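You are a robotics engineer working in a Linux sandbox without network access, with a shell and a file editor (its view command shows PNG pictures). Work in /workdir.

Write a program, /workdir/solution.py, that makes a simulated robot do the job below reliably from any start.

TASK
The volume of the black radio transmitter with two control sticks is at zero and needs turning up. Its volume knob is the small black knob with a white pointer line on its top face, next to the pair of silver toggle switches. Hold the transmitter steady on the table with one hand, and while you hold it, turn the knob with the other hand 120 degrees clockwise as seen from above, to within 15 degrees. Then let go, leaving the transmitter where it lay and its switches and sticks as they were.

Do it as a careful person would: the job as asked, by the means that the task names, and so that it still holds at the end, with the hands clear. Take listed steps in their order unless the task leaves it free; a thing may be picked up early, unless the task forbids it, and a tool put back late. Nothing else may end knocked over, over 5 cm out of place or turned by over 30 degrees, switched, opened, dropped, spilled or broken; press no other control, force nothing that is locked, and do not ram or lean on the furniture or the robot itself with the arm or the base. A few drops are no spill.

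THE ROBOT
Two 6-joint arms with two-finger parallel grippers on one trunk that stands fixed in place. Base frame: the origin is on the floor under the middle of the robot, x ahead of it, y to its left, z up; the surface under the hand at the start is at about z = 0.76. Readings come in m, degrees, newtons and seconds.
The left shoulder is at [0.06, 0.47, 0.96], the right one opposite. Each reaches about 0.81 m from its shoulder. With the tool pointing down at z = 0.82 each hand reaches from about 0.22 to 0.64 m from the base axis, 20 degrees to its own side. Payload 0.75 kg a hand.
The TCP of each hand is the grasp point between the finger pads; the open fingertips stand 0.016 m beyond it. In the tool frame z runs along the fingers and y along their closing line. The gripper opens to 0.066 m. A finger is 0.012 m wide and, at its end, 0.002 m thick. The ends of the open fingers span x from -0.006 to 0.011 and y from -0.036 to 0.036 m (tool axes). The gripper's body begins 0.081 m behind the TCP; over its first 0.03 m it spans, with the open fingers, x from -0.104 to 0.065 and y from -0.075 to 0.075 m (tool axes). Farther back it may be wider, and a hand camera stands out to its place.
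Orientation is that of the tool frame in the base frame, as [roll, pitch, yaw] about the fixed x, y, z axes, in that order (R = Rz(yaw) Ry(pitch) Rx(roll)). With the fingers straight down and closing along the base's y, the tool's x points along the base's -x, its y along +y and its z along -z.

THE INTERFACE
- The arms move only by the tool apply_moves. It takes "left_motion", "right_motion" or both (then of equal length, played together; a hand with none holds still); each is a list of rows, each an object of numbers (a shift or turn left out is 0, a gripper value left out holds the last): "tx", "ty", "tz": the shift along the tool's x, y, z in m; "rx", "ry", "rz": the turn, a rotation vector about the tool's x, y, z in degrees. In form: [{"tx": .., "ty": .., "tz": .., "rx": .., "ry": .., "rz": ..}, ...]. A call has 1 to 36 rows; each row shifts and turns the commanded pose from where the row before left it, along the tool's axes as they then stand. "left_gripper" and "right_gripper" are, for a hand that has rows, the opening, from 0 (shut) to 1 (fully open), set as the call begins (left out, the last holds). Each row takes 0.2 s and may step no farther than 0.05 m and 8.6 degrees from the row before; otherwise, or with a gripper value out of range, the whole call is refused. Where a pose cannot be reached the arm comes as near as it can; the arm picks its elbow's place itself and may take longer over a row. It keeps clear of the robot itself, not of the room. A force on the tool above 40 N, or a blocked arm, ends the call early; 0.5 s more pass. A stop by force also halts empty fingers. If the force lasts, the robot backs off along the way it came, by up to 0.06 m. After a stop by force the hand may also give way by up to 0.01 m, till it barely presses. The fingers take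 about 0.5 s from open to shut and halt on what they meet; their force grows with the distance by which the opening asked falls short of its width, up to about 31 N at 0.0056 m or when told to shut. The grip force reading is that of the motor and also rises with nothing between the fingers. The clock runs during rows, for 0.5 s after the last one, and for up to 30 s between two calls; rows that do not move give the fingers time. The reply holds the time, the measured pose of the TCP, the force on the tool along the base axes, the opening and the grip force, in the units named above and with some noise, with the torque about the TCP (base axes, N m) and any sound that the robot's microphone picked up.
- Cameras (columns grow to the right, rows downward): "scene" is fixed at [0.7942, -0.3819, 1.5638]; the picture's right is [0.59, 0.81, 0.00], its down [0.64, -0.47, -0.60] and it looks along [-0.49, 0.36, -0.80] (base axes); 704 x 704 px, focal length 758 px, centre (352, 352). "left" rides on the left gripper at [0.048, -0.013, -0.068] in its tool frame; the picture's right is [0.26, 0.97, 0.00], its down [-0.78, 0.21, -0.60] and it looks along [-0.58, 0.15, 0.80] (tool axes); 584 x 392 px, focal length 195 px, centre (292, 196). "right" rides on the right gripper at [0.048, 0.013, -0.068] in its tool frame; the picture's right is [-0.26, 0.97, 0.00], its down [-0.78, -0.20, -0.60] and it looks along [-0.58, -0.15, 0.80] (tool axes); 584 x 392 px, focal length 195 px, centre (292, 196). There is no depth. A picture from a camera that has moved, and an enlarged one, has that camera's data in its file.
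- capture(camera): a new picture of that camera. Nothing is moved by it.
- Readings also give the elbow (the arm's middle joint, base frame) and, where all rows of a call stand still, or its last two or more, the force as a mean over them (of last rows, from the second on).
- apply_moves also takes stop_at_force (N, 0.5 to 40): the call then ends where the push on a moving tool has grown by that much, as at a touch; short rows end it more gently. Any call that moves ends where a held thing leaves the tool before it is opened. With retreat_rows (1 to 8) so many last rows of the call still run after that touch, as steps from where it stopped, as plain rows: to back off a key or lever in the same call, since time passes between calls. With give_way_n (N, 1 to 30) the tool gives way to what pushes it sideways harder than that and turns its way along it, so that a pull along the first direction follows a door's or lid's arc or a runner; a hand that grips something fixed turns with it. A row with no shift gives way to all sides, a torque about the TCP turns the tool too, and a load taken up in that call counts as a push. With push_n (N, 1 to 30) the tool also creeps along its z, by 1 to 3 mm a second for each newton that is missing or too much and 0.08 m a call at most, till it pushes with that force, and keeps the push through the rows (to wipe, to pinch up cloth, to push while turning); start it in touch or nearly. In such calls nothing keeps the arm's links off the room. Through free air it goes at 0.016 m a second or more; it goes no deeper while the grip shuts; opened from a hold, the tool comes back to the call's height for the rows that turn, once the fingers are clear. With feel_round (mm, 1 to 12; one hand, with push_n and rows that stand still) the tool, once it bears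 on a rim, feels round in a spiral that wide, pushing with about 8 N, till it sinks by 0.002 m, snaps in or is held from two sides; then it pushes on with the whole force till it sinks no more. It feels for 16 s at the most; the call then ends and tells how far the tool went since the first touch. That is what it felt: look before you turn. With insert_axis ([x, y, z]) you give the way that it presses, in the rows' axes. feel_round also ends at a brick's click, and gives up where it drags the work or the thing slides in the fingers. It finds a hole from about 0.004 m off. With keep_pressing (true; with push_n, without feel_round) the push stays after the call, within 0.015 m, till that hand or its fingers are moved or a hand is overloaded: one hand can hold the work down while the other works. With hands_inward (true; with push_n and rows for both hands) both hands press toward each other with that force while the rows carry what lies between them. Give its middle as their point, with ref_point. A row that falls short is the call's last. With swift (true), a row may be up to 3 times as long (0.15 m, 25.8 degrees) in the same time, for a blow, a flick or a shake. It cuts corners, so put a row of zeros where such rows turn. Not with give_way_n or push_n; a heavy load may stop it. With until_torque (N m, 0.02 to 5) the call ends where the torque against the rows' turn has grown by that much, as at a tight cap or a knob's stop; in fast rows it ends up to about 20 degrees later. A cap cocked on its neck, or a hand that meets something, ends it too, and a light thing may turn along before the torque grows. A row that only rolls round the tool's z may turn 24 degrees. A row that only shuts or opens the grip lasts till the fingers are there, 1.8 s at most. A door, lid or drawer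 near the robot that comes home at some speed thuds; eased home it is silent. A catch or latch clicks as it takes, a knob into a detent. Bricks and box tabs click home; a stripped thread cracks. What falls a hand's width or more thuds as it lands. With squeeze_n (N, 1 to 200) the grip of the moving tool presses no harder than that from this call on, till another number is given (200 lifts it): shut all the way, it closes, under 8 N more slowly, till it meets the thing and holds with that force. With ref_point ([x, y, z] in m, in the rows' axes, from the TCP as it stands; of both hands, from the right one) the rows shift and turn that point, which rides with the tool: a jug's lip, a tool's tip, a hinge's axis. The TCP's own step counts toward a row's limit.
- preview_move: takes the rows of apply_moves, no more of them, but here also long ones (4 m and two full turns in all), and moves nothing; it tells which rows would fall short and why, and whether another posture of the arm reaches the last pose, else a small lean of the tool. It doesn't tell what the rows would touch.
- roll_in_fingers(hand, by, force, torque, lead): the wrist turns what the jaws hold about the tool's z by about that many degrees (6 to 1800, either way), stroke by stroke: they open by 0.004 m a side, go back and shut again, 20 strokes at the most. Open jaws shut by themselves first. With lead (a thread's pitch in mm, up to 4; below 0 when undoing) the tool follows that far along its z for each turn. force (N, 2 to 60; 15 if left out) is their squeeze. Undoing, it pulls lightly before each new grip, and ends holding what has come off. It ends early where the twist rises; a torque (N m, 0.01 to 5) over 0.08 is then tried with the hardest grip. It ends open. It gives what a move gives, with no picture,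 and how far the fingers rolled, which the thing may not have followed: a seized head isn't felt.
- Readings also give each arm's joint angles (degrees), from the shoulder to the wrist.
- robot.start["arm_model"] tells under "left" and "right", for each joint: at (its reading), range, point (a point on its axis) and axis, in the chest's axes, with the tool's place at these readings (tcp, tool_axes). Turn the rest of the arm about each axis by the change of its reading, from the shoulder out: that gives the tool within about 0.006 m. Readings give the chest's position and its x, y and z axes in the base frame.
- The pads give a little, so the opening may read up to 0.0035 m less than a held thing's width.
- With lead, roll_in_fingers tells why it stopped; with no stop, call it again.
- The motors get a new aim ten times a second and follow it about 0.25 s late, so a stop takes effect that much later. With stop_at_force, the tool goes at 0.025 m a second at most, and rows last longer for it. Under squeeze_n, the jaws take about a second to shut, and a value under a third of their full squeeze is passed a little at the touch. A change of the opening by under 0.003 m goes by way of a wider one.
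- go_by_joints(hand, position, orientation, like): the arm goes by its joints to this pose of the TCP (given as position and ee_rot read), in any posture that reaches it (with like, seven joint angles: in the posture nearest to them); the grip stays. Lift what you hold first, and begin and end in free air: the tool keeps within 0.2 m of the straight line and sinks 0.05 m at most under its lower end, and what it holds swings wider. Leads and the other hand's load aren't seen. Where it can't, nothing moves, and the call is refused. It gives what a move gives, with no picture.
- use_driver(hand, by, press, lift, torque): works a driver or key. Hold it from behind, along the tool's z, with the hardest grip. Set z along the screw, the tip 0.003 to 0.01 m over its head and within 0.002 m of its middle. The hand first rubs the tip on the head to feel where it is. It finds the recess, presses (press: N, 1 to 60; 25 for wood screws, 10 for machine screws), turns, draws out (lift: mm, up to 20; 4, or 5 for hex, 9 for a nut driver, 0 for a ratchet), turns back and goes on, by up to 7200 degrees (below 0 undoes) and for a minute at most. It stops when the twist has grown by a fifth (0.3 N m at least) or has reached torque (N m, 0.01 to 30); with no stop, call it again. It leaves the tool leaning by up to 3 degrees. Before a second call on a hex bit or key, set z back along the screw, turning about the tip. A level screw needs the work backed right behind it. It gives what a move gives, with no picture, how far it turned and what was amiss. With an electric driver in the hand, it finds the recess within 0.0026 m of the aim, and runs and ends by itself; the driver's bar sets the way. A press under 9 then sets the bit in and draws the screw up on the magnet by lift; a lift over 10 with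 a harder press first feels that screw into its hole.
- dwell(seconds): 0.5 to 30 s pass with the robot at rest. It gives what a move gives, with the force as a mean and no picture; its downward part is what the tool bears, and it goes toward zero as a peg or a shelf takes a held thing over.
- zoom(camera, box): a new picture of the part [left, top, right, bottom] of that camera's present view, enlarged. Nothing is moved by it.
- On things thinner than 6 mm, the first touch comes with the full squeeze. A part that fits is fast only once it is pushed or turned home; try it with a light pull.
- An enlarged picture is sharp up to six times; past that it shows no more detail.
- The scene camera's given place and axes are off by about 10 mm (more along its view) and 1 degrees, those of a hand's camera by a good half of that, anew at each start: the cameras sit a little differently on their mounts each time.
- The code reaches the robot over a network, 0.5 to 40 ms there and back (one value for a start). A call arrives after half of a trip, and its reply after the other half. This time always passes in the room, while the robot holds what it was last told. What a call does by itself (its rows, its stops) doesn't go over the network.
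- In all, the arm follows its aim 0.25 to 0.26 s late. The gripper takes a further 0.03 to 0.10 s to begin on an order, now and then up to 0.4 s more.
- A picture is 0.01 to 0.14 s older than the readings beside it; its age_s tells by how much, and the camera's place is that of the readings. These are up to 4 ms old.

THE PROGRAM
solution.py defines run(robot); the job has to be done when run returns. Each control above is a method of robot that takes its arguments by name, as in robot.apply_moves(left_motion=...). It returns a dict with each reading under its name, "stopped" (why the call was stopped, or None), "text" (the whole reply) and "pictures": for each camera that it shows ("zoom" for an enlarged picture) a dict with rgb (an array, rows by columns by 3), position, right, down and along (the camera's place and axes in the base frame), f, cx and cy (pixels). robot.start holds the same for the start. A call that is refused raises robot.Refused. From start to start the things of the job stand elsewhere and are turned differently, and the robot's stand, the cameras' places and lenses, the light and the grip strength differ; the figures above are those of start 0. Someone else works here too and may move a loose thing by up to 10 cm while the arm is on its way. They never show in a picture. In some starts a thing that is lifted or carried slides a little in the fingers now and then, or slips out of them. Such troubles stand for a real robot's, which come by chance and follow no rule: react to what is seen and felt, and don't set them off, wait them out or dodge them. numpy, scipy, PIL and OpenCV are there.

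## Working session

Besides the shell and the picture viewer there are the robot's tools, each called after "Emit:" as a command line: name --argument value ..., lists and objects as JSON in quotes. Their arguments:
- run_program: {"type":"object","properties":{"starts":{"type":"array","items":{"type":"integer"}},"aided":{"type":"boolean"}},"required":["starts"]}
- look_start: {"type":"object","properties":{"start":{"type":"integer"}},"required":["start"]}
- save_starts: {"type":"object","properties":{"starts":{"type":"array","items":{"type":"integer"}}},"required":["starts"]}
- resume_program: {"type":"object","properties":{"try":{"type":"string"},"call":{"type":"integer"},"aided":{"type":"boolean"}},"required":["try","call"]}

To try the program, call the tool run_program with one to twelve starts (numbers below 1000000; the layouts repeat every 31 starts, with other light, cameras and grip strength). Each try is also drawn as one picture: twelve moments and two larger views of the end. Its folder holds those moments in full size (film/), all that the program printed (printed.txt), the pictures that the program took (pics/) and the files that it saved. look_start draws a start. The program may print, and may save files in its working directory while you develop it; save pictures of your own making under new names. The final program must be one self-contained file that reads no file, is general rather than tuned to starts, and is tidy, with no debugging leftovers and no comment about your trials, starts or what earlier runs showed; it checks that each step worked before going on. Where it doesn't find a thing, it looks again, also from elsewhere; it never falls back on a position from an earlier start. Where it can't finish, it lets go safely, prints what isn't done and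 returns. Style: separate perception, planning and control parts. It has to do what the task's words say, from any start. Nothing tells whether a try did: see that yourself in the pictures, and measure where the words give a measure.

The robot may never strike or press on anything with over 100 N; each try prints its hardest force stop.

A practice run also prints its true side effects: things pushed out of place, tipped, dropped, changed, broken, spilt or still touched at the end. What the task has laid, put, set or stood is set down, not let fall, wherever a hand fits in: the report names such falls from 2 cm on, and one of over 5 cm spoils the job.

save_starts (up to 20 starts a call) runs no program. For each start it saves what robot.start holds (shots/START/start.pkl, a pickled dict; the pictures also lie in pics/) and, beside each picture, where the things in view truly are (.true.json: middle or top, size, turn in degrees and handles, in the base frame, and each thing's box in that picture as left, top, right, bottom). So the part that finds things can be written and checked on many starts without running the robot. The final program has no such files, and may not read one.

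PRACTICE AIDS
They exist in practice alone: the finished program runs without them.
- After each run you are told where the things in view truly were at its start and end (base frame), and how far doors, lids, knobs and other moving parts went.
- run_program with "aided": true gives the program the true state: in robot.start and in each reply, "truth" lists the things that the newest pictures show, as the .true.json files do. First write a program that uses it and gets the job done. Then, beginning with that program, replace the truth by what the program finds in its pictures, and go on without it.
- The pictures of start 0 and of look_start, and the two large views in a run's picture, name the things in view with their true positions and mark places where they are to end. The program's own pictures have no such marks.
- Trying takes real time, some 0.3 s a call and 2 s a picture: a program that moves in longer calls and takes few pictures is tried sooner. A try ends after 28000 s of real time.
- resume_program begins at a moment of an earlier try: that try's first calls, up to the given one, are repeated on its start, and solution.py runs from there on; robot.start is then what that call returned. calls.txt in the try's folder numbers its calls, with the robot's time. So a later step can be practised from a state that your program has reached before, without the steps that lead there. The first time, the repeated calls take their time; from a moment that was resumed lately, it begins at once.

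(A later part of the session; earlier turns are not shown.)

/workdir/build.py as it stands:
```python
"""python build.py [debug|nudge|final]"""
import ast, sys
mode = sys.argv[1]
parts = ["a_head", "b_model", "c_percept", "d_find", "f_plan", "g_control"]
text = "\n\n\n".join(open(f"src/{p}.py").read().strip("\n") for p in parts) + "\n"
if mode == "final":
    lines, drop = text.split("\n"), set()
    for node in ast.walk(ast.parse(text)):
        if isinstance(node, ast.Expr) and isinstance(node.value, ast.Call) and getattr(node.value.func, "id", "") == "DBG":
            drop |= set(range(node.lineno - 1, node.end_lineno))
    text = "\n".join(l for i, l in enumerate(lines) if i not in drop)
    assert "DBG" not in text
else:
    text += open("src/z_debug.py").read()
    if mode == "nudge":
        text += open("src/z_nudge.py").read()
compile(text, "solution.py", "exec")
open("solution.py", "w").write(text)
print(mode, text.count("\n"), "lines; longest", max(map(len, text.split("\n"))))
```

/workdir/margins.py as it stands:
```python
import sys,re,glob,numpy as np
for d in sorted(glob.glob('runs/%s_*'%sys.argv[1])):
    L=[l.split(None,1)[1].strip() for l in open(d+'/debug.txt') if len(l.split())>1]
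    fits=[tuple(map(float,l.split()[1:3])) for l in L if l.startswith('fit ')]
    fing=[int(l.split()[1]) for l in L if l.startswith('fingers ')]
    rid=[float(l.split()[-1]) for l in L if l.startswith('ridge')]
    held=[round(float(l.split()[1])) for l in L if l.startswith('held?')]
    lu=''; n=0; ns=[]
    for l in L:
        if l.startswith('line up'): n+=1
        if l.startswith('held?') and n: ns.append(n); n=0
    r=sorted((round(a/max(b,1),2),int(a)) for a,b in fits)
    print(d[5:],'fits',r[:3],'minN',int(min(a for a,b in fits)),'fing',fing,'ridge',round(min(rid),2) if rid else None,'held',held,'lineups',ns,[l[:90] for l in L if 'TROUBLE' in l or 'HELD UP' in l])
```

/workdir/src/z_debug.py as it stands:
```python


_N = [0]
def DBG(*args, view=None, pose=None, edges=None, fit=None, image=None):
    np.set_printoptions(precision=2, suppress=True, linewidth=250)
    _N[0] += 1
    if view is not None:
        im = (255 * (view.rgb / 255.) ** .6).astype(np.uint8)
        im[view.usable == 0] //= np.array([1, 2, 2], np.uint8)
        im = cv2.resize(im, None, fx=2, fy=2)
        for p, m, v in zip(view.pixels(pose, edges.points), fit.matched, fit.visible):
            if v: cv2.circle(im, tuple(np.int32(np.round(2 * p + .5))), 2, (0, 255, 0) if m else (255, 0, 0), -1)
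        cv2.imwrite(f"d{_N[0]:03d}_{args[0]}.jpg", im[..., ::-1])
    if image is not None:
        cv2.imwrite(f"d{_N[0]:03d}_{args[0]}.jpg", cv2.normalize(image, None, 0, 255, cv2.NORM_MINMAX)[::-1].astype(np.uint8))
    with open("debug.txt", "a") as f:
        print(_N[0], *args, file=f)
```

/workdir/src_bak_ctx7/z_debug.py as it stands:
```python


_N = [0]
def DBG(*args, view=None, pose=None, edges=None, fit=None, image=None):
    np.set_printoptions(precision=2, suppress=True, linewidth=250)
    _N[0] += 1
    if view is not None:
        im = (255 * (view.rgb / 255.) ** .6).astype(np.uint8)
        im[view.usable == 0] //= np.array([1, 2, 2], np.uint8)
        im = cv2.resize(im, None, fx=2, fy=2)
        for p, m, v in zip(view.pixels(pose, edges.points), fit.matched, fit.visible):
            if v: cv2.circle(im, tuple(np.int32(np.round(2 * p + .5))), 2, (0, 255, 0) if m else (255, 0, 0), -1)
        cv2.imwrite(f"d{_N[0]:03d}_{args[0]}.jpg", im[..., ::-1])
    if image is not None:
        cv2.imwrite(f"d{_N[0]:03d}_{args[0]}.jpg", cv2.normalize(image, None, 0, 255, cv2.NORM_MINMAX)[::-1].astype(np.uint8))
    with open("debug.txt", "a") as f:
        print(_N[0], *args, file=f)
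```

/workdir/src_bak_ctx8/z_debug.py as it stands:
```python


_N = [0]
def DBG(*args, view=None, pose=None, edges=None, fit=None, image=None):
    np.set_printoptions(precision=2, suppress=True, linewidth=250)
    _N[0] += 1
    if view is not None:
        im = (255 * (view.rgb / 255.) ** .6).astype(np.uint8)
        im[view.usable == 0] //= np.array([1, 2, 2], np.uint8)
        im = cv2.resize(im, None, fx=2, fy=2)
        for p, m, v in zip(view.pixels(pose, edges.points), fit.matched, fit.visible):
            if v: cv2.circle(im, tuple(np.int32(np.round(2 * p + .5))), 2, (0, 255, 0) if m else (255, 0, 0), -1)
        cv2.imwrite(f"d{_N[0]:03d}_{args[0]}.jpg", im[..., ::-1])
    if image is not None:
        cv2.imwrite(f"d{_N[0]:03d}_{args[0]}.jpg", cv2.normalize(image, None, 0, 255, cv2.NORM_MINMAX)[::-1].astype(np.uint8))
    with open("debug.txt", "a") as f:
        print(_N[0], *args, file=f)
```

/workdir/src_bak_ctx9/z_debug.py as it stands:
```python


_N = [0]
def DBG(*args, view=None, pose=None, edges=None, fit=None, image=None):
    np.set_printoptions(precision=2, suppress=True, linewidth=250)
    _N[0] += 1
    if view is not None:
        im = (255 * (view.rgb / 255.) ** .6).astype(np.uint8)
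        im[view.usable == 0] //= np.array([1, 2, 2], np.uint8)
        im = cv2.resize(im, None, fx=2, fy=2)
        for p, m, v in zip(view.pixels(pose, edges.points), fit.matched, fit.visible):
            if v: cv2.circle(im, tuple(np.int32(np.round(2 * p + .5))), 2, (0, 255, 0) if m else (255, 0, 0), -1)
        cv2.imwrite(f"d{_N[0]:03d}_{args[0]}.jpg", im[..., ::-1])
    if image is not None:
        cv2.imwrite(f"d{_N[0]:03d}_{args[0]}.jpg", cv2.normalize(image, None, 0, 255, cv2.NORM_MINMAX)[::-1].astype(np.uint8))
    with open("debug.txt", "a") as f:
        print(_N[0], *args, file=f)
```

```bash
cd /workdir && for d in runs/037_*; do echo == $d; grep -h -e 'square up' -e ' face ' -e PLAN -e TROUBLE -e HELD $d/debug.txt | sed 's/  */ /g; s/\[ /[/g; s/ \]/]/g' | cut -c1-190 | head -9; grep -h anew $d/debug.txt | sed 's/  */ /g'| head -5; done; python margins.py 037
```

```text
== runs/037_start125
9 left face [340.6 207.74 810.21] -162.6 change [13.6 -16.26 -1.29] droop [-1.36 -1.88 0.] tool [-29.66 -227.75 216.23]
11 right face [342.99 206.06 809.91] -165.6 change [0.99 -2.94 -1.59] droop [-0.14 0.4 0.] tool [103.29 233.1 202.76]
12 square up [np.float64(-1.3087764483153705), np.float64(1.7201572190965635)] 479.5123766393065 479.83391370147626
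13 PLAN left lean 3.99999999999995 -17.017306278771017 [44.93 32.34 88.28 -3.24 59.31 30.88] hold [19.81 76.73 13.44] 74.99999999999999 0.0 [59.43 52.11 85.8 146.98 36.93 -93.29]
16 right face [334.33 202.8 805.38] -163.4 change [-1.09 -4.42 -4.53] droop [1.24 -1.4 1.72] tool [35.15 111.25 155.3]
19 right face [333.11 201.69 805.14] -163.0 change [-1.22 -1.1 -0.24] droop [1.12 -1.31 1.72] tool [37.45 115.1 68.83]
22 right face [333.2 200.4 805.25] -163.1 change [0.09 -1.29 0.11] droop [1.03 -1.23 1.72] tool [28.13 94.9 40.92]
36 left face [336.9 206.11 810.37] -163.4 change [1.47 -0.78 0.17] droop [-1.61 1.08 -1.27] tool [-41.52 75. 121.1]
39 left face [337.69 206.72 810.58] -163.7 change [0.79 0.61 0.21] droop [-1.24 1.06 -1.27] tool [-43.3 77.8 42.29]
2 anew right [-0.02 1.15 2.14 0.09 -1.59 0. ]
3 anew right [-0.01 2.38 -0.06 0.1 -0.41 0.2 ]
6 anew left [ 0.21 1.47 -0.36 -0.45 0.31 0.02]
7 anew right [ 0.04 2.3 -0.17 -0.07 0.41 0.04]
== runs/037_start15
10 left face [445.96 210.95 810.6] 74.9 change [-16.04 7.95 -0.9] droop [0.55 3.03 0.] tool [220.62 90.3 216.03]
12 right face [439.47 214.02 812.66] 71.7 change [-10.53 -3.98 1.16] droop [-0.41 2.57 0.] tool [-239.97 -57.9 215.47]
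13 square up [np.float64(-2.4092795642642386), np.float64(0.8138659006606872)] 479.46534107237716 483.8439286667698
14 PLAN left lean 0.0 -17.000000000000004 [45.03 20.73 108.68 -2.41 48.09 -91.52] hold [-95.6 -51.13 -3.96] 45.0 0.0 [49.1 62.32 46.81 40.43 37.53 130.96]
17 right face [436.31 212.88 811.81] 72.3 change [0.34 -1.41 -0.85] droop [-0.51 2. 0.81] tool [-120.85 -58.39 143.66]
20 right face [436.17 210.71 811.24] 72.4 change [-0.14 -2.16 -0.57] droop [-0.1 2.26 0.82] tool [-119.69 -56.68 62.29]
23 right face [436.18 210.69 810.76] 72.4 change [0.01 -0.03 -0.48] droop [-0.18 2.24 0.82] tool [-108.74 -54.27 28.36]
37 left face [433.95 197.59 810.84] 71.7 change [-2.05 -12.32 0.24] droop [2.48 1.9 -2.35] tool [-33.75 78.32 122.48]
40 left face [435.2 199.02 810.96] 72.0 change [1.26 1.44 0.12] droop [2.32 1.81 -2.35] tool [-47.95 76.4 43.68]
2 anew right [ 0. 1.58 1.05 0.1 -1.79 0.1 ]
3 anew right [ 0.1 2.47 0.02 0.1 -0.11 0.2 ]
6 anew left [ 0.31 -0.05 0.89 -0.65 0.19 0.38]
7 anew right [ 0.13 0.35 -0.11 -0.22 0.38 0.05]
== runs/037_start164
7 left face [449.38 180.09 809.86] 147.5 change [2.38 -34.91 -1.64] droop [-3.22 -0.36 0.] tool [171.67 -173.67 212.14]
9 right face [454.57 178.95 811.33] 147.0 change [-4.43 -6.05 -0.17] droop [-0.51 -0.35 0.] tool [-82.46 232.1 195.35]
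10 square up [np.float64(0.35578148767865514), np.float64(0.885459202188116)] 479.6305349381765 479.0691116913256
11 PLAN right lean 27.999999999999996 -26.258430388431794 [55.23 58.19 43.89 0.27 49.66 133.21] hold [88.36 -62.93 -25.] 0.0 29.0 [29.74 27.87 107.4 -3.54 46.69 102.37]
14 left face [455.16 173.99 809.98] 146.4 change [4.29 -6.43 0.12] droop [-3.2 -0.37 0.36] tool [96.94 -63.95 126.65]
17 left face [449.71 174.31 810.22] 145.6 change [-5.45 0.33 0.24] droop [-3.14 -0.31 0.36] tool [82.85 -64.59 46.19]
20 left face [445.13 174.5 810.49] 143.6 change [-4.58 0.18 0.28] droop [-3.09 -0.32 0.36] tool [85.03 -62.52 11.65]
30 right face [451.74 178.19 810.91] 147.4 change [0.87 -1.62 -0.42] droop [-0.87 -0.35 0.89] tool [-43.59 102.67 116.32]
33 right face [452.63 177.03 811.16] 147.3 change [0.9 -1.16 0.25] droop [-0.76 -0.2 0.89] tool [-44.31 94.35 34.5]
4 anew left [ 0.2 1.89 -0.45 -0.56 0.49 0.36]
5 anew right [ 0.19 2.8 -0.32 -0.57 0.55 0.3 ]
== runs/037_start37
8 left face [556.85 0.92 810.82] 82.4 change [-7.15 1.92 -0.68] droop [0.32 1.36 0.] tool [223.11 105.04 213.96]
10 right face [534.01 4.84 813.27] 83.1 change [-17.99 -24.16 1.77] droop [-1.89 3.12 0.] tool [-254.77 20.78 211.34]
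11 square up [np.float64(-2.3490108604287343), np.float64(-3.0234014156934563)] 481.53378764362793 485.26286782615523
12 PLAN left lean 19.999999999999993 -178.2095587357418 [48.48 55.08 47.86 9.08 58.06 114.09] hold [-87.27 -43.07 -20.74] 22.268744495296882 34.0 [30.63 61.51 43.24 21.37 60.72 50.01]
15 right face [547.92 2.39 814.94] 80.3 change [0.77 0.61 1.67] droop [-1.77 2.79 -3.03] tool [-120.81 -38.34 122.79]
18 right face [548.3 1.74 815.01] 80.2 change [0.38 -0.66 0.07] droop [-2.09 2.95 -3.03] tool [-112.38 -45.38 49.09]
21 right face [548.81 1.95 815.64] 80.1 change [0.51 0.21 0.64] droop [-2.05 3.02 -3.03] tool [-100.16 -43.73 11.95]
31 left face [543.96 -5.78 809.51] 78.6 change [-3.19 -3.84 -1.31] droop [2.16 2.22 -2.33] tool [-24.5 84.21 122.98]
34 left face [546.36 -5.81 811.5] 78.6 change [2.4 -0.03 1.99] droop [1.74 1.15 -2.32] tool [-31.58 83.38 36.94]
4 anew right [ 0.24 0.27 0.71 -0.57 0.61 0.35]
5 anew left [ 0.22 0.17 0.78 -0.51 0.3 0.07]
== runs/037_start66
12 left face [452.94 4.11 795.94] 55.2 change [-6.06 -21.89 -15.56] droop [-8. 2.05 0.13] tool [189.8 178. 221.76]
15 right face [473.39 11.32 810.4] 62.6 change [-0.61 0.32 -1.1] droop [0.18 -0.25 0.] tool [-229.57 -52.89 204.48]
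16 square up [np.float64(5.9396715906400175), np.float64(-1.5124681602977432)] 478.4291939344019 479.040101478364
17 PLAN left lean 3.99999999999995 -17.02032832395827 [56.59 55.29 47.89 -6.02 78.41 -100.33] hold [-88.36 -62.93 -25.] 0.0 29.0 [40.72 57.12 49.9 0.08 73.29 80.71]
20 right face [477.74 5.97 810.59] 61.0 change [-1.65 -3.72 0.19] droop [-0.05 -0.4 -1.51] tool [-102.79 -57.79 128.33]
23 right face [478.74 5.17 810.89] 61.3 change [1. -0.8 0.3] droop [-0.13 -0.42 -1.51] tool [-87.16 -61.31 43.34]
26 right face [477.24 4.56 811.16] 62.6 change [-1.5 -0.62 0.27] droop [-0.15 -0.43 -1.51] tool [-87.88 -62.35 11.47]
36 left face [483.9 11.02 807.16] 62.4 change [4.52 1.63 11.22] droop [-5.92 5.71 6.37] tool [-39.05 95.09 113.24]
39 left face [482.54 7.16 807.65] 61.0 change [-1.37 -3.86 0.49] droop [-5.91 5.65 6.37] tool [-41.16 78.26 39.3]
4 anew left [ 0.28 2.08 -0.3 -0.56 0.51 0.34]
5 anew right [ 0.3 2.33 -0.33 -0.58 0.64 0.55]
== runs/037_start82
8 left face [420.69 25.2 803.13] 80.7 change [3.69 -30.8 -8.37] droop [-4.16 0.97 0.] tool [223.82 96.82 216.62]
11 right face [435.26 31.18 812.94] 84.1 change [-8.74 -9.82 1.44] droop [-0.76 2.33 0.] tool [-253.81 47.91 204.82]
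12 square up [np.float64(3.4377785468896604), np.float64(0.11637785822995284)] 478.0037994691908 480.27240559769785
13 PLAN left lean 3.99999999999995 -17.05992310059224 [58.82 50.71 55.15 -1.2 73.69 -73.21] hold [-88.36 -62.93 -25.] 0.0 29.0 [43.89 60.76 42.14 -1.06 74.91 62.73]
16 right face [433.28 32.72 812.15] 84.9 change [-1.48 1.39 -0.79] droop [-1.5 1.04 0.09] tool [-114.67 -39.71 134.55]
19 right face [432.31 31.65 812.35] 85.2 change [-0.97 -1.07 0.2] droop [-1.56 1.04 0.09] tool [-85.64 -64.01 45.61]
22 right face [430.36 29.87 812.65] 86.5 change [-1.96 -1.78 0.3] droop [-1.58 1.02 0.09] tool [-90.3 -61.81 1.17]
32 left face [438.6 29.54 807.78] 85.4 change [3.84 0.34 4.66] droop [-3.63 2.9 3.52] tool [-40.47 84.72 116.89]
35 left face [438.49 27.78 808.31] 84.5 change [-0.11 -1.76 0.52] droop [-3.61 2.74 3.51] tool [-41.84 76.52 38.58]
4 anew left [ 0.18 1.95 -0.25 -0.44 0.42 0.42]
5 anew right [ 0.23 2.31 -0.44 -0.33 0.61 0.11]
== runs/037_start86
7 left face [591.48 -20.01 814.6] 24.3 change [3.48 22.99 3.1] droop [2.29 -2.36 0.] tool [28.03 248.29 209.36]
10 right face [577.84 -28.9 813.61] 17.4 change [-4.16 -15.9 2.11] droop [-1.52 0.11 0.] tool [-129.36 -205.45 211.16]
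11 square up [np.float64(-5.040001958130574), np.float64(1.836710235185052)] 481.4951847562036 480.27409417889857
12 PLAN left lean 15.999999999999995 -31.956178272215507 [41.52 53.07 50.24 10.57 62.4 -166.56] hold [-88.36 -62.93 -25.] 0.0 29.0 [37.96 55.81 51.9 1.24 71.24 122.83]
15 right face [568.72 -23.35 813.62] 19.4 change [-1.57 3.68 0.02] droop [-1.51 0.07 1.84] tool [-103.17 -71.5 124.54]
18 right face [567.82 -22.88 813.8] 20.3 change [-0.89 0.46 0.17] droop [-1.54 0.06 1.84] tool [-87.88 -62.27 46.43]
21 right face [566.35 -22.71 814.08] 21.3 change [-1.47 0.17 0.28] droop [-1.56 0.07 1.84] tool [-86.84 -62.47 9.49]
31 left face [571.99 -26.08 814.45] 19.8 change [1.7 -0.27 -0.15] droop [2.77 -2.64 -5.05] tool [-47.91 96.16 121.07]
34 left face [573.12 -25.66 814.72] 20.2 change [1.13 0.41 0.27] droop [2.65 -2.54 -5.05] tool [-45.19 88.75 41.78]
4 anew right [ 0.28 0.19 0.8 -0.56 0.32 0.42]
5 anew left [ 0.28 0.02 1.14 -0.61 0.07 0.4 ]
== runs/037_start92
8 left face [509.52 1.68 810.52] 65.2 change [5.52 -12.32 -0.98] droop [-1.73 -1.48 0.] tool [206.18 145.51 218.45]
11 right face [505.44 0.18 811.2] 63.1 change [-1.56 1.18 -0.3] droop [0.35 0.37 0.] tool [-224.05 -67.61 218.4]
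12 square up [np.float64(-1.5056127821344205), np.float64(0.611949283717621)] 480.0949965224525 480.1270300922565
13 PLAN left lean 7.999999999999981 -13.130246503059285 [53.4 53.81 47.9 -0.13 72.55 -90.4] hold [-88.48 -55.67 -23.76] 22.268744495296882 31.0 [31.72 57.1 52.41 23.25 68.55 63.11]
16 right face [501.79 -0.01 809.08] 63.8 change [-1.19 -0.61 -2.12] droop [0.36 0.32 0.61] tool [-110.71 -73.81 123.26]
19 right face [501.37 0.27 809.15] 63.8 change [-0.41 0.28 0.07] droop [0.18 0.38 0.61] tool [-104.71 -77.92 41.06]
22 right face [502.93 0.44 809.16] 62.9 change [1.56 0.17 0.01] droop [0.2 0.45 0.61] tool [-96.07 -67.17 10.39]
32 left face [503.47 2.99 811.53] 64.4 change [0.49 2.42 1.01] droop [-1.02 0.25 -1.49] tool [-37.79 94.4 121.32]
35 left face [502.93 1.5 811.65] 64.0 change [-0.53 -1.5 0.12] droop [-1.06 0.07 -1.49] tool [-41.82 81.42 40.28]
4 anew right [ 0.3 0.13 -0.11 -0.54 0.26 0.29]
5 anew left [ 0.28 0.32 -0.17 -0.62 0.44 0.18]
037_start125 fits [(0.71, 234), (0.77, 362), (0.77, 387)] minN 133 fing [100, 108] ridge 0.39 held [5, 20, 19, 20, 20, 20] lineups [5, 1, 1, 1] []
037_start15 fits [(0.8, 404), (0.8, 404), (0.87, 124)] minN 124 fing [61, 108, 108] ridge 0.51 held [5, 15, 15, 15, 15, 15] lineups [4, 1, 1, 1] []
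037_start164 fits [(0.76, 383), (0.78, 91), (0.82, 85)] minN 80 fing [95, 100] ridge 0.51 held [5, 5, 5, 5, 5, 5] lineups [6, 3, 2, 1, 2] []
037_start37 fits [(0.69, 340), (0.7, 352), (0.75, 83)] minN 83 fing [91, 102, 108] ridge 0.33 held [5, 5, 5, 5, 5] lineups [4, 1, 2, 2] []
037_start66 fits [(0.09, 46), (0.1, 48), (0.13, 64)] minN 46 fing [91, 84, 108, 103] ridge 0.36 held [5, 5, 5, 5, 5] lineups [6, 1, 1, 1] []
037_start82 fits [(0.79, 399), (0.84, 421), (0.87, 370)] minN 53 fing [92, 89, 108, 101] ridge 0.43 held [5, 5, 5, 5, 5] lineups [5, 1, 1, 1] []
037_start86 fits [(0.79, 396), (0.84, 423), (0.86, 158)] minN 86 fing [100, 95, 106] ridge 0.63 held [5, 5, 5, 5, 5] lineups [5, 1, 2, 1] []
037_start92 fits [(0.72, 116), (0.75, 126), (0.76, 384)] minN 116 fing [87, 94, 106, 108] ridge 0.42 held [5, 5, 5, 5, 5] lineups [4, 1, 1, 1] []
```

```bash
cd /workdir && rm -rf src_bak_ctx10 && cp -r src src_bak_ctx10 && python build.py nudge
```

```text
nudge 1313 lines; longest 169
```

Emit:
run_program --starts '[133,66,195,176,145,207]'

```text
start 133: the program ran to its end; ended at 177 s after 108 calls; force stops 0; side effects: none; picture: runs/038_start133/film.png
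truly, at the start (base frame, m): radio transmitter middle [0.451, 0.179, 0.786], turned 148.0 degrees; transmitter volume knob middle [0.448, 0.091, 0.815], turned to 0.0 degrees (shut 0.0, open 240.0); pitch stick middle [0.387, 0.19, 0.83], turned to 0.0 degrees (shut 0.0, open 25.0); roll gimbal middle [0.387, 0.19, 0.811], turned to -0.0 degrees (shut 0.0, open 25.0); transmitter power button middle [0.448, 0.209, 0.816], slid to -0.0 (shut 0.0, open 0.001); transmitter bind button middle [0.459, 0.202, 0.816], slid to -0.0 (shut 0.0, open 0.001); transmitter beeper button middle [0.471, 0.195, 0.816], slid to -0.0 (shut 0.0, open 0.001); transmitter calibrate button middle [0.483, 0.187, 0.816], slid to -0.0 (shut 0.0, open 0.001); throttle stick middle [0.492, 0.135, 0.828], turned to -25.0 degrees (shut -25.0, open 25.0); yaw gimbal middle [0.487, 0.127, 0.811], turned to 0.0 degrees (shut 0.0, open 25.0)
truly, at the end (base frame, m): radio transmitter middle [0.452, 0.179, 0.786], turned 148.0 degrees; transmitter volume knob middle [0.448, 0.09, 0.815], turned to 123.2 degrees (shut 0.0, open 240.0); transmitter arm switch middle [0.456, 0.076, 0.82], turned to -22.0 degrees (shut -22.0, open 22.0); transmitter mode switch middle [0.47, 0.087, 0.82], turned to -22.0 degrees (shut -22.0, open 22.0); transmitter backlight switch middle [0.365, 0.151, 0.82], turned to -22.0 degrees (shut -22.0, open 22.0); throttle stick middle [0.492, 0.134, 0.828], turned to -25.0 degrees (shut -25.0, open 25.0); yaw gimbal middle [0.487, 0.126, 0.811], turned to 0.0 degrees (shut 0.0, open 25.0); pitch stick middle [0.387, 0.19, 0.83], turned to -0.0 degrees (shut 0.0, open 25.0); transmitter power button middle [0.448, 0.209, 0.816], slid to -0.0 (shut 0.0, open 0.001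); roll gimbal middle [0.387, 0.19, 0.811], turned to 0.0 degrees (shut 0.0, open 25.0); transmitter bind button middle [0.46, 0.201, 0.816], slid to -0.0 (shut 0.0, open 0.001); transmitter calibrate button middle [0.483, 0.187, 0.816], slid to -0.0 (shut 0.0, open 0.001); transmitter beeper button middle [0.471, 0.194, 0.816], slid to -0.0 (shut 0.0, open 0.001)
truly, parts that move: transmitter volume knob turns from 0 (shut) to 240 (open) degrees: 0 at the start, 0 to 123.2 on the way, 123.2 at the end; pitch stick turns from 0 (shut) to 25 (open) degrees: 0 at the start, 0 to 0 on the way, -0 at the end; roll gimbal turns from 0 (shut) to 25 (open) degrees: -0 at the start, -0 to -0 on the way, 0 at the end; transmitter power button slides from 0 (shut) to 1 (open) mm: -0 at the start, -0 to -0 on the way, -0 at the end; transmitter bind button slides from 0 (shut) to 1 (open) mm: -0 at the start, -0 to -0 on the way, -0 at the end; transmitter beeper button slides from 0 (shut) to 1 (open) mm: -0 at the start, -0 to -0 on the way, -0 at the end; transmitter calibrate button slides from 0 (shut) to 1 (open) mm: -0 at the start, -0 to -0 on the way, -0 at the end; throttle stick turns from -25 (shut) to 25 (open) degrees: -25 at the start, -25 to -25 on the way, -25 at the end
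nudge {'n': 2, 'd': array([ -9., -64.,   0.]), 'late': False, 'yaw': -1}
Breaking off: the left hand's camera does not see the transmitter where it was.
Done: the knob is turned 124 degrees clockwise and the hands are clear.

start 66: the program ran to its end; ended at 154 s after 95 calls; force stops 0; side effects: none; picture: runs/038_start66/film.png
truly, at the start (base frame, m): radio transmitter middle [0.482, 0.009, 0.786], turned 60.0 degrees; transmitter volume knob middle [0.393, 0.008, 0.815], turned to 0.0 degrees (shut 0.0, open 240.0); transmitter backlight switch middle [0.449, 0.094, 0.82], turned to -22.0 degrees (shut -22.0, open 22.0); transmitter arm switch middle [0.379, 0.0, 0.82], turned to -22.0 degrees (shut -22.0, open 22.0); pitch stick middle [0.489, 0.073, 0.83], turned to 0.0 degrees (shut 0.0, open 25.0); transmitter mode switch middle [0.39, -0.014, 0.82], turned to -22.0 degrees (shut -22.0, open 22.0); throttle stick middle [0.439, -0.034, 0.828], turned to -25.0 degrees (shut -25.0, open 25.0); roll gimbal middle [0.489, 0.073, 0.811], turned to -0.0 degrees (shut 0.0, open 25.0); yaw gimbal middle [0.431, -0.03, 0.811], turned to 0.0 degrees (shut 0.0, open 25.0); transmitter power button middle [0.511, 0.014, 0.816], slid to -0.0 (shut 0.0, open 0.001); transmitter bind button middle [0.504, 0.002, 0.816], slid to -0.0 (shut 0.0, open 0.001); transmitter beeper button middle [0.498, -0.01, 0.816], slid to -0.0 (shut 0.0, open 0.001); transmitter calibrate button middle [0.491, -0.022, 0.816], slid to -0.0 (shut 0.0, open 0.001)
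truly, at the end (base frame, m): radio transmitter middle [0.482, 0.007, 0.786], turned 60.0 degrees; transmitter volume knob middle [0.393, 0.007, 0.815], turned to 119.8 degrees (shut 0.0, open 240.0); throttle stick middle [0.439, -0.035, 0.828], turned to -25.0 degrees (shut -25.0, open 25.0); transmitter backlight switch middle [0.449, 0.093, 0.82], turned to -22.0 degrees (shut -22.0, open 22.0); yaw gimbal middle [0.431, -0.031, 0.811], turned to -0.0 degrees (shut 0.0, open 25.0); transmitter mode switch middle [0.39, -0.015, 0.82], turned to -22.0 degrees (shut -22.0, open 22.0); transmitter calibrate button middle [0.491, -0.024, 0.816], slid to -0.0 (shut 0.0, open 0.001); pitch stick middle [0.489, 0.072, 0.83], turned to -0.0 degrees (shut 0.0, open 25.0); transmitter arm switch middle [0.379, -0.002, 0.82], turned to -22.0 degrees (shut -22.0, open 22.0); transmitter beeper button middle [0.498, -0.012, 0.816], slid to -0.0 (shut 0.0, open 0.001); roll gimbal middle [0.489, 0.072, 0.811], turned to -0.0 degrees (shut 0.0, open 25.0); transmitter bind button middle [0.505, 0.0, 0.816], slid to -0.0 (shut 0.0, open 0.001); transmitter power button middle [0.511, 0.012, 0.816], slid to -0.0 (shut 0.0, open 0.001); blue battery plug middle [0.588, -0.384, 0.764], turned -6.0 degrees; blue flight battery middle [0.625, -0.44, 0.777], turned -96.0 degrees; front right motor middle [0.787, 0.427, 0.97], turned to -0.0 degrees (shut 0.0, open 360.0)
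truly, parts that move: transmitter volume knob turns from 0 (shut) to 240 (open) degrees: 0 at the start, 0 to 119.8 on the way, 119.8 at the end; transmitter backlight switch turns from -22 (shut) to 22 (open) degrees: -22 at the start, -22 to -22 on the way, -22 at the end; transmitter arm switch turns from -22 (shut) to 22 (open) degrees: -22 at the start, -22 to -22 on the way, -22 at the end; pitch stick turns from 0 (shut) to 25 (open) degrees: 0 at the start, 0 to 0 on the way, -0 at the end; transmitter mode switch turns from -22 (shut) to 22 (open) degrees: -22 at the start, -22 to -22 on the way, -22 at the end; throttle stick turns from -25 (shut) to 25 (open) degrees: -25 at the start, -25 to -25 on the way, -25 at the end; roll gimbal turns from 0 (shut) to 25 (open) degrees: -0 at the start, -0 to -0 on the way, -0 at the end; yaw gimbal turns from 0 (shut) to 25 (open) degrees: 0 at the start, 0 to 0 on the way, -0 at the end
nudge {'n': 2, 'd': array([ 31., -56.,   0.]), 'late': False, 'yaw': 0}
Breaking off: the left hand's camera does not see the transmitter where it was.
Done: the knob is turned 120 degrees clockwise and the hands are clear.

start 195: the program ran to its end; ended at 365 s after 235 calls; force stops 3, the hardest at 40 N; side effects: none; picture: runs/038_start195/film.png
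truly, at the start (base frame, m): radio transmitter middle [0.451, 0.18, 0.786], turned 148.0 degrees; transmitter volume knob middle [0.448, 0.091, 0.815], turned to 0.0 degrees (shut 0.0, open 240.0); pitch stick middle [0.387, 0.19, 0.83], turned to 0.0 degrees (shut 0.0, open 25.0); transmitter arm switch middle [0.456, 0.077, 0.82], turned to -22.0 degrees (shut -22.0, open 22.0); transmitter backlight switch middle [0.364, 0.151, 0.82], turned to -22.0 degrees (shut -22.0, open 22.0); transmitter mode switch middle [0.47, 0.087, 0.82], turned to -22.0 degrees (shut -22.0, open 22.0); roll gimbal middle [0.387, 0.19, 0.811], turned to -0.0 degrees (shut 0.0, open 25.0); transmitter power button middle [0.448, 0.209, 0.816], slid to -0.0 (shut 0.0, open 0.001); transmitter bind button middle [0.459, 0.202, 0.816], slid to -0.0 (shut 0.0, open 0.001); throttle stick middle [0.492, 0.135, 0.828], turned to -25.0 degrees (shut -25.0, open 25.0); transmitter beeper button middle [0.471, 0.195, 0.816], slid to -0.0 (shut 0.0, open 0.001); yaw gimbal middle [0.487, 0.127, 0.811], turned to 0.0 degrees (shut 0.0, open 25.0); transmitter calibrate button middle [0.483, 0.187, 0.816], slid to -0.0 (shut 0.0, open 0.001)
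truly, at the end (base frame, m): radio transmitter middle [0.46, 0.186, 0.786], turned 151.0 degrees; transmitter volume knob middle [0.461, 0.098, 0.815], turned to 119.6 degrees (shut 0.0, open 240.0); transmitter arm switch middle [0.469, 0.084, 0.82], turned to -22.0 degrees (shut -22.0, open 22.0); transmitter mode switch middle [0.483, 0.095, 0.82], turned to -22.0 degrees (shut -22.0, open 22.0); transmitter power button middle [0.455, 0.216, 0.816], slid to -0.0 (shut 0.0, open 0.001); pitch stick middle [0.395, 0.194, 0.83], turned to -0.0 degrees (shut 0.0, open 25.0); transmitter bind button middle [0.467, 0.209, 0.816], slid to -0.0 (shut 0.0, open 0.001); transmitter beeper button middle [0.479, 0.202, 0.816], slid to -0.0 (shut 0.0, open 0.001); roll gimbal middle [0.395, 0.194, 0.811], turned to -0.0 degrees (shut 0.0, open 25.0); transmitter calibrate button middle [0.491, 0.196, 0.816], slid to -0.0 (shut 0.0, open 0.001); throttle stick middle [0.503, 0.144, 0.828], turned to -25.0 degrees (shut -25.0, open 25.0); yaw gimbal middle [0.498, 0.136, 0.811], turned to -0.0 degrees (shut 0.0, open 25.0); transmitter backlight switch middle [0.375, 0.154, 0.82], turned to -22.0 degrees (shut -22.0, open 22.0)
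truly, parts that move: transmitter volume knob turns from 0 (shut) to 240 (open) degrees: 0 at the start, 0 to 119.6 on the way, 119.6 at the end; pitch stick turns from 0 (shut) to 25 (open) degrees: 0 at the start, 0 to 0 on the way, -0 at the end; transmitter arm switch turns from -22 (shut) to 22 (open) degrees: -22 at the start, -22 to -22 on the way, -22 at the end; transmitter backlight switch turns from -22 (shut) to 22 (open) degrees: -22 at the start, -22 to -22 on the way, -22 at the end; transmitter mode switch turns from -22 (shut) to 22 (open) degrees: -22 at the start, -22 to -22 on the way, -22 at the end; roll gimbal turns from 0 (shut) to 25 (open) degrees: -0 at the start, -0 to -0 on the way, -0 at the end; transmitter power button slides from 0 (shut) to 1 (open) mm: -0 at the start, -0 to -0 on the way, -0 at the end; transmitter bind button slides from 0 (shut) to 1 (open) mm: -0 at the start, -0 to -0 on the way, -0 at the end
nudge {'n': 2, 'd': array([42., 90.,  0.]), 'late': True, 'yaw': 3}
Breaking off: the left hand's camera does not see the transmitter where it was.
Breaking off: the turning hand does not line up with the knob.
Done: the knob is turned 120 degrees clockwise and the hands are clear.

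start 176: the program ran to its end; ended at 154 s after 97 calls; force stops 0; side effects: none; picture: runs/038_start176/film.png
truly, at the start (base frame, m): radio transmitter middle [0.541, 0.024, 0.786], turned 70.0 degrees; transmitter volume knob middle [0.453, 0.009, 0.815], turned to 0.0 degrees (shut 0.0, open 240.0); transmitter arm switch middle [0.441, -0.002, 0.82], turned to -22.0 degrees (shut -22.0, open 22.0); transmitter mode switch middle [0.454, -0.013, 0.82], turned to -22.0 degrees (shut -22.0, open 22.0); transmitter backlight switch middle [0.494, 0.103, 0.82], turned to -22.0 degrees (shut -22.0, open 22.0); throttle stick middle [0.505, -0.025, 0.828], turned to -25.0 degrees (shut -25.0, open 25.0); yaw gimbal middle [0.497, -0.022, 0.811], turned to 0.0 degrees (shut 0.0, open 25.0); pitch stick middle [0.537, 0.09, 0.83], turned to 0.0 degrees (shut 0.0, open 25.0); roll gimbal middle [0.537, 0.09, 0.811], turned to -0.0 degrees (shut 0.0, open 25.0); transmitter calibrate button middle [0.555, -0.005, 0.816], slid to -0.0 (shut 0.0, open 0.001); transmitter beeper button middle [0.56, 0.008, 0.816], slid to -0.0 (shut 0.0, open 0.001); transmitter bind button middle [0.564, 0.021, 0.816], slid to -0.0 (shut 0.0, open 0.001); transmitter power button middle [0.569, 0.034, 0.816], slid to -0.0 (shut 0.0, open 0.001)
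truly, at the end (base frame, m): radio transmitter middle [0.54, 0.024, 0.786], turned 69.0 degrees; transmitter volume knob middle [0.453, 0.01, 0.815], turned to 124.9 degrees (shut 0.0, open 240.0); transmitter backlight switch middle [0.495, 0.103, 0.82], turned to -22.0 degrees (shut -22.0, open 22.0); pitch stick middle [0.538, 0.089, 0.83], turned to -0.0 degrees (shut 0.0, open 25.0); roll gimbal middle [0.538, 0.089, 0.811], turned to -0.0 degrees (shut 0.0, open 25.0); throttle stick middle [0.504, -0.025, 0.828], turned to -25.0 degrees (shut -25.0, open 25.0); yaw gimbal middle [0.496, -0.021, 0.811], turned to -0.0 degrees (shut 0.0, open 25.0); transmitter mode switch middle [0.453, -0.013, 0.82], turned to -22.0 degrees (shut -22.0, open 22.0); transmitter arm switch middle [0.44, -0.001, 0.82], turned to -22.0 degrees (shut -22.0, open 22.0); transmitter power button middle [0.569, 0.034, 0.816], slid to -0.0 (shut 0.0, open 0.001); transmitter calibrate button middle [0.554, -0.005, 0.816], slid to -0.0 (shut 0.0, open 0.001); transmitter bind button middle [0.564, 0.021, 0.816], slid to -0.0 (shut 0.0, open 0.001); transmitter beeper button middle [0.559, 0.008, 0.816], slid to -0.0 (shut 0.0, open 0.001); blue battery plug middle [0.738, -0.334, 0.764], turned -6.0 degrees; blue flight battery middle [0.775, -0.39, 0.777], turned -96.0 degrees; blue battery minus lead middle [0.738, -0.433, 0.764]
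truly, parts that move: transmitter volume knob turns from 0 (shut) to 240 (open) degrees: 0 at the start, 0 to 124.9 on the way, 124.9 at the end; transmitter arm switch turns from -22 (shut) to 22 (open) degrees: -22 at the start, -22 to -22 on the way, -22 at the end; transmitter mode switch turns from -22 (shut) to 22 (open) degrees: -22 at the start, -22 to -22 on the way, -22 at the end; transmitter backlight switch turns from -22 (shut) to 22 (open) degrees: -22 at the start, -22 to -22 on the way, -22 at the end; throttle stick turns from -25 (shut) to 25 (open) degrees: -25 at the start, -25 to -25 on the way, -25 at the end; yaw gimbal turns from 0 (shut) to 25 (open) degrees: 0 at the start, 0 to 0 on the way, -0 at the end; pitch stick turns from 0 (shut) to 25 (open) degrees: 0 at the start, 0 to 0 on the way, -0 at the end; roll gimbal turns from 0 (shut) to 25 (open) degrees: -0 at the start, -0 to -0 on the way, -0 at the end
nudge {'n': 2, 'd': array([-17.,  30.,   0.]), 'late': False, 'yaw': -9}
Breaking off: the right hand cannot reach far enough.
Done: the knob is turned 122 degrees clockwise and the hands are clear.

start 145: the program ran to its end; ended at 150 s after 93 calls; force stops 0; side effects: none; picture: runs/038_start145/film.png
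truly, at the start (base frame, m): radio transmitter middle [0.541, 0.024, 0.786], turned 70.0 degrees; transmitter volume knob middle [0.453, 0.009, 0.815], turned to 0.0 degrees (shut 0.0, open 240.0); transmitter backlight switch middle [0.494, 0.103, 0.82], turned to -22.0 degrees (shut -22.0, open 22.0); pitch stick middle [0.537, 0.09, 0.83], turned to 0.0 degrees (shut 0.0, open 25.0); roll gimbal middle [0.537, 0.09, 0.811], turned to -0.0 degrees (shut 0.0, open 25.0); transmitter arm switch middle [0.441, -0.002, 0.82], turned to -22.0 degrees (shut -22.0, open 22.0); transmitter mode switch middle [0.454, -0.013, 0.82], turned to -22.0 degrees (shut -22.0, open 22.0); throttle stick middle [0.505, -0.025, 0.828], turned to -25.0 degrees (shut -25.0, open 25.0); yaw gimbal middle [0.497, -0.022, 0.811], turned to 0.0 degrees (shut 0.0, open 25.0); transmitter power button middle [0.569, 0.034, 0.816], slid to -0.0 (shut 0.0, open 0.001); transmitter bind button middle [0.564, 0.021, 0.816], slid to -0.0 (shut 0.0, open 0.001); transmitter beeper button middle [0.56, 0.008, 0.816], slid to -0.0 (shut 0.0, open 0.001); transmitter calibrate button middle [0.555, -0.005, 0.816], slid to -0.0 (shut 0.0, open 0.001)
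truly, at the end (base frame, m): radio transmitter middle [0.54, 0.024, 0.786], turned 70.0 degrees; transmitter volume knob middle [0.452, 0.009, 0.815], turned to 124.0 degrees (shut 0.0, open 240.0); transmitter backlight switch middle [0.494, 0.103, 0.82], turned to -22.0 degrees (shut -22.0, open 22.0); pitch stick middle [0.537, 0.089, 0.83], turned to -0.0 degrees (shut 0.0, open 25.0); roll gimbal middle [0.537, 0.089, 0.811], turned to -0.0 degrees (shut 0.0, open 25.0); throttle stick middle [0.504, -0.025, 0.828], turned to -25.0 degrees (shut -25.0, open 25.0); yaw gimbal middle [0.496, -0.022, 0.811], turned to -0.0 degrees (shut 0.0, open 25.0); transmitter mode switch middle [0.453, -0.013, 0.82], turned to -22.0 degrees (shut -22.0, open 22.0); transmitter arm switch middle [0.44, -0.002, 0.82], turned to -22.0 degrees (shut -22.0, open 22.0); transmitter power button middle [0.568, 0.033, 0.816], slid to -0.0 (shut 0.0, open 0.001); transmitter calibrate button middle [0.554, -0.005, 0.816], slid to -0.0 (shut 0.0, open 0.001); transmitter bind button middle [0.563, 0.021, 0.816], slid to -0.0 (shut 0.0, open 0.001); transmitter beeper button middle [0.559, 0.008, 0.816], slid to -0.0 (shut 0.0, open 0.001); blue battery plug middle [0.738, -0.334, 0.764], turned -6.0 degrees; blue flight battery middle [0.775, -0.39, 0.777], turned -96.0 degrees; blue battery minus lead middle [0.738, -0.433, 0.764]
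truly, parts that move: transmitter volume knob turns from 0 (shut) to 240 (open) degrees: 0 at the start, 0 to 124 on the way, 124 at the end; transmitter backlight switch turns from -22 (shut) to 22 (open) degrees: -22 at the start, -22 to -22 on the way, -22 at the end; pitch stick turns from 0 (shut) to 25 (open) degrees: 0 at the start, 0 to 0 on the way, -0 at the end; roll gimbal turns from 0 (shut) to 25 (open) degrees: -0 at the start, -0 to -0 on the way, -0 at the end; transmitter arm switch turns from -22 (shut) to 22 (open) degrees: -22 at the start, -22 to -22 on the way, -22 at the end; transmitter mode switch turns from -22 (shut) to 22 (open) degrees: -22 at the start, -22 to -22 on the way, -22 at the end; throttle stick turns from -25 (shut) to 25 (open) degrees: -25 at the start, -25 to -25 on the way, -25 at the end; yaw gimbal turns from 0 (shut) to 25 (open) degrees: 0 at the start, 0 to 0 on the way, -0 at the end
nudge {'n': 2, 'd': array([45., 34.,  0.]), 'late': False, 'yaw': 2}
Breaking off: the right hand's camera does not see the transmitter where it was.
Done: the knob is turned 124 degrees clockwise and the hands are clear.

start 207: the program ran to its end; ended at 155 s after 95 calls; force stops 0; side effects: none; picture: runs/038_start207/film.png
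truly, at the start (base frame, m): radio transmitter middle [0.541, 0.024, 0.786], turned 70.0 degrees; transmitter volume knob middle [0.453, 0.009, 0.815], turned to 0.0 degrees (shut 0.0, open 240.0); transmitter backlight switch middle [0.494, 0.103, 0.82], turned to -22.0 degrees (shut -22.0, open 22.0); transmitter arm switch middle [0.441, -0.002, 0.82], turned to -22.0 degrees (shut -22.0, open 22.0); transmitter mode switch middle [0.454, -0.013, 0.82], turned to -22.0 degrees (shut -22.0, open 22.0); pitch stick middle [0.537, 0.09, 0.83], turned to 0.0 degrees (shut 0.0, open 25.0); roll gimbal middle [0.537, 0.09, 0.811], turned to -0.0 degrees (shut 0.0, open 25.0); throttle stick middle [0.505, -0.025, 0.828], turned to -25.0 degrees (shut -25.0, open 25.0); yaw gimbal middle [0.497, -0.022, 0.811], turned to 0.0 degrees (shut 0.0, open 25.0); transmitter power button middle [0.569, 0.034, 0.816], slid to -0.0 (shut 0.0, open 0.001); transmitter bind button middle [0.564, 0.021, 0.816], slid to -0.0 (shut 0.0, open 0.001); transmitter beeper button middle [0.56, 0.008, 0.816], slid to -0.0 (shut 0.0, open 0.001); transmitter calibrate button middle [0.555, -0.005, 0.816], slid to -0.0 (shut 0.0, open 0.001)
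truly, at the end (base frame, m): radio transmitter middle [0.539, 0.026, 0.786], turned 70.0 degrees; transmitter volume knob middle [0.452, 0.011, 0.815], turned to 123.9 degrees (shut 0.0, open 240.0); throttle stick middle [0.504, -0.023, 0.828], turned to -25.0 degrees (shut -25.0, open 25.0); transmitter mode switch middle [0.453, -0.012, 0.82], turned to -22.0 degrees (shut -22.0, open 22.0); yaw gimbal middle [0.495, -0.02, 0.811], turned to -0.0 degrees (shut 0.0, open 25.0); transmitter backlight switch middle [0.493, 0.105, 0.82], turned to -22.0 degrees (shut -22.0, open 22.0); transmitter arm switch middle [0.44, 0.0, 0.82], turned to -22.0 degrees (shut -22.0, open 22.0); pitch stick middle [0.536, 0.091, 0.83], turned to 0.0 degrees (shut 0.0, open 25.0); transmitter calibrate button middle [0.554, -0.003, 0.816], slid to -0.0 (shut 0.0, open 0.001); roll gimbal middle [0.536, 0.091, 0.811], turned to -0.0 degrees (shut 0.0, open 25.0); transmitter beeper button middle [0.558, 0.01, 0.816], slid to -0.0 (shut 0.0, open 0.001); transmitter bind button middle [0.563, 0.023, 0.816], slid to -0.0 (shut 0.0, open 0.001); transmitter power button middle [0.568, 0.036, 0.816], slid to -0.0 (shut 0.0, open 0.001); blue battery plug middle [0.738, -0.334, 0.764], turned -6.0 degrees
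truly, parts that move: transmitter volume knob turns from 0 (shut) to 240 (open) degrees: 0 at the start, 0 to 123.9 on the way, 123.9 at the end; transmitter backlight switch turns from -22 (shut) to 22 (open) degrees: -22 at the start, -22 to -22 on the way, -22 at the end; transmitter arm switch turns from -22 (shut) to 22 (open) degrees: -22 at the start, -22 to -22 on the way, -22 at the end; transmitter mode switch turns from -22 (shut) to 22 (open) degrees: -22 at the start, -22 to -22 on the way, -22 at the end; pitch stick turns from 0 (shut) to 25 (open) degrees: 0 at the start, 0 to 0 on the way, 0 at the end; roll gimbal turns from 0 (shut) to 25 (open) degrees: -0 at the start, -0 to -0 on the way, -0 at the end; throttle stick turns from -25 (shut) to 25 (open) degrees: -25 at the start, -25 to -25 on the way, -25 at the end; yaw gimbal turns from 0 (shut) to 25 (open) degrees: 0 at the start, 0 to 0 on the way, -0 at the end
nudge {'n': 2, 'd': array([ 58., -51.,   0.]), 'late': False, 'yaw': 2}
Breaking off: the left hand's camera does not see the transmitter where it was.
Done: the knob is turned 122 degrees clockwise and the hands are clear.
```

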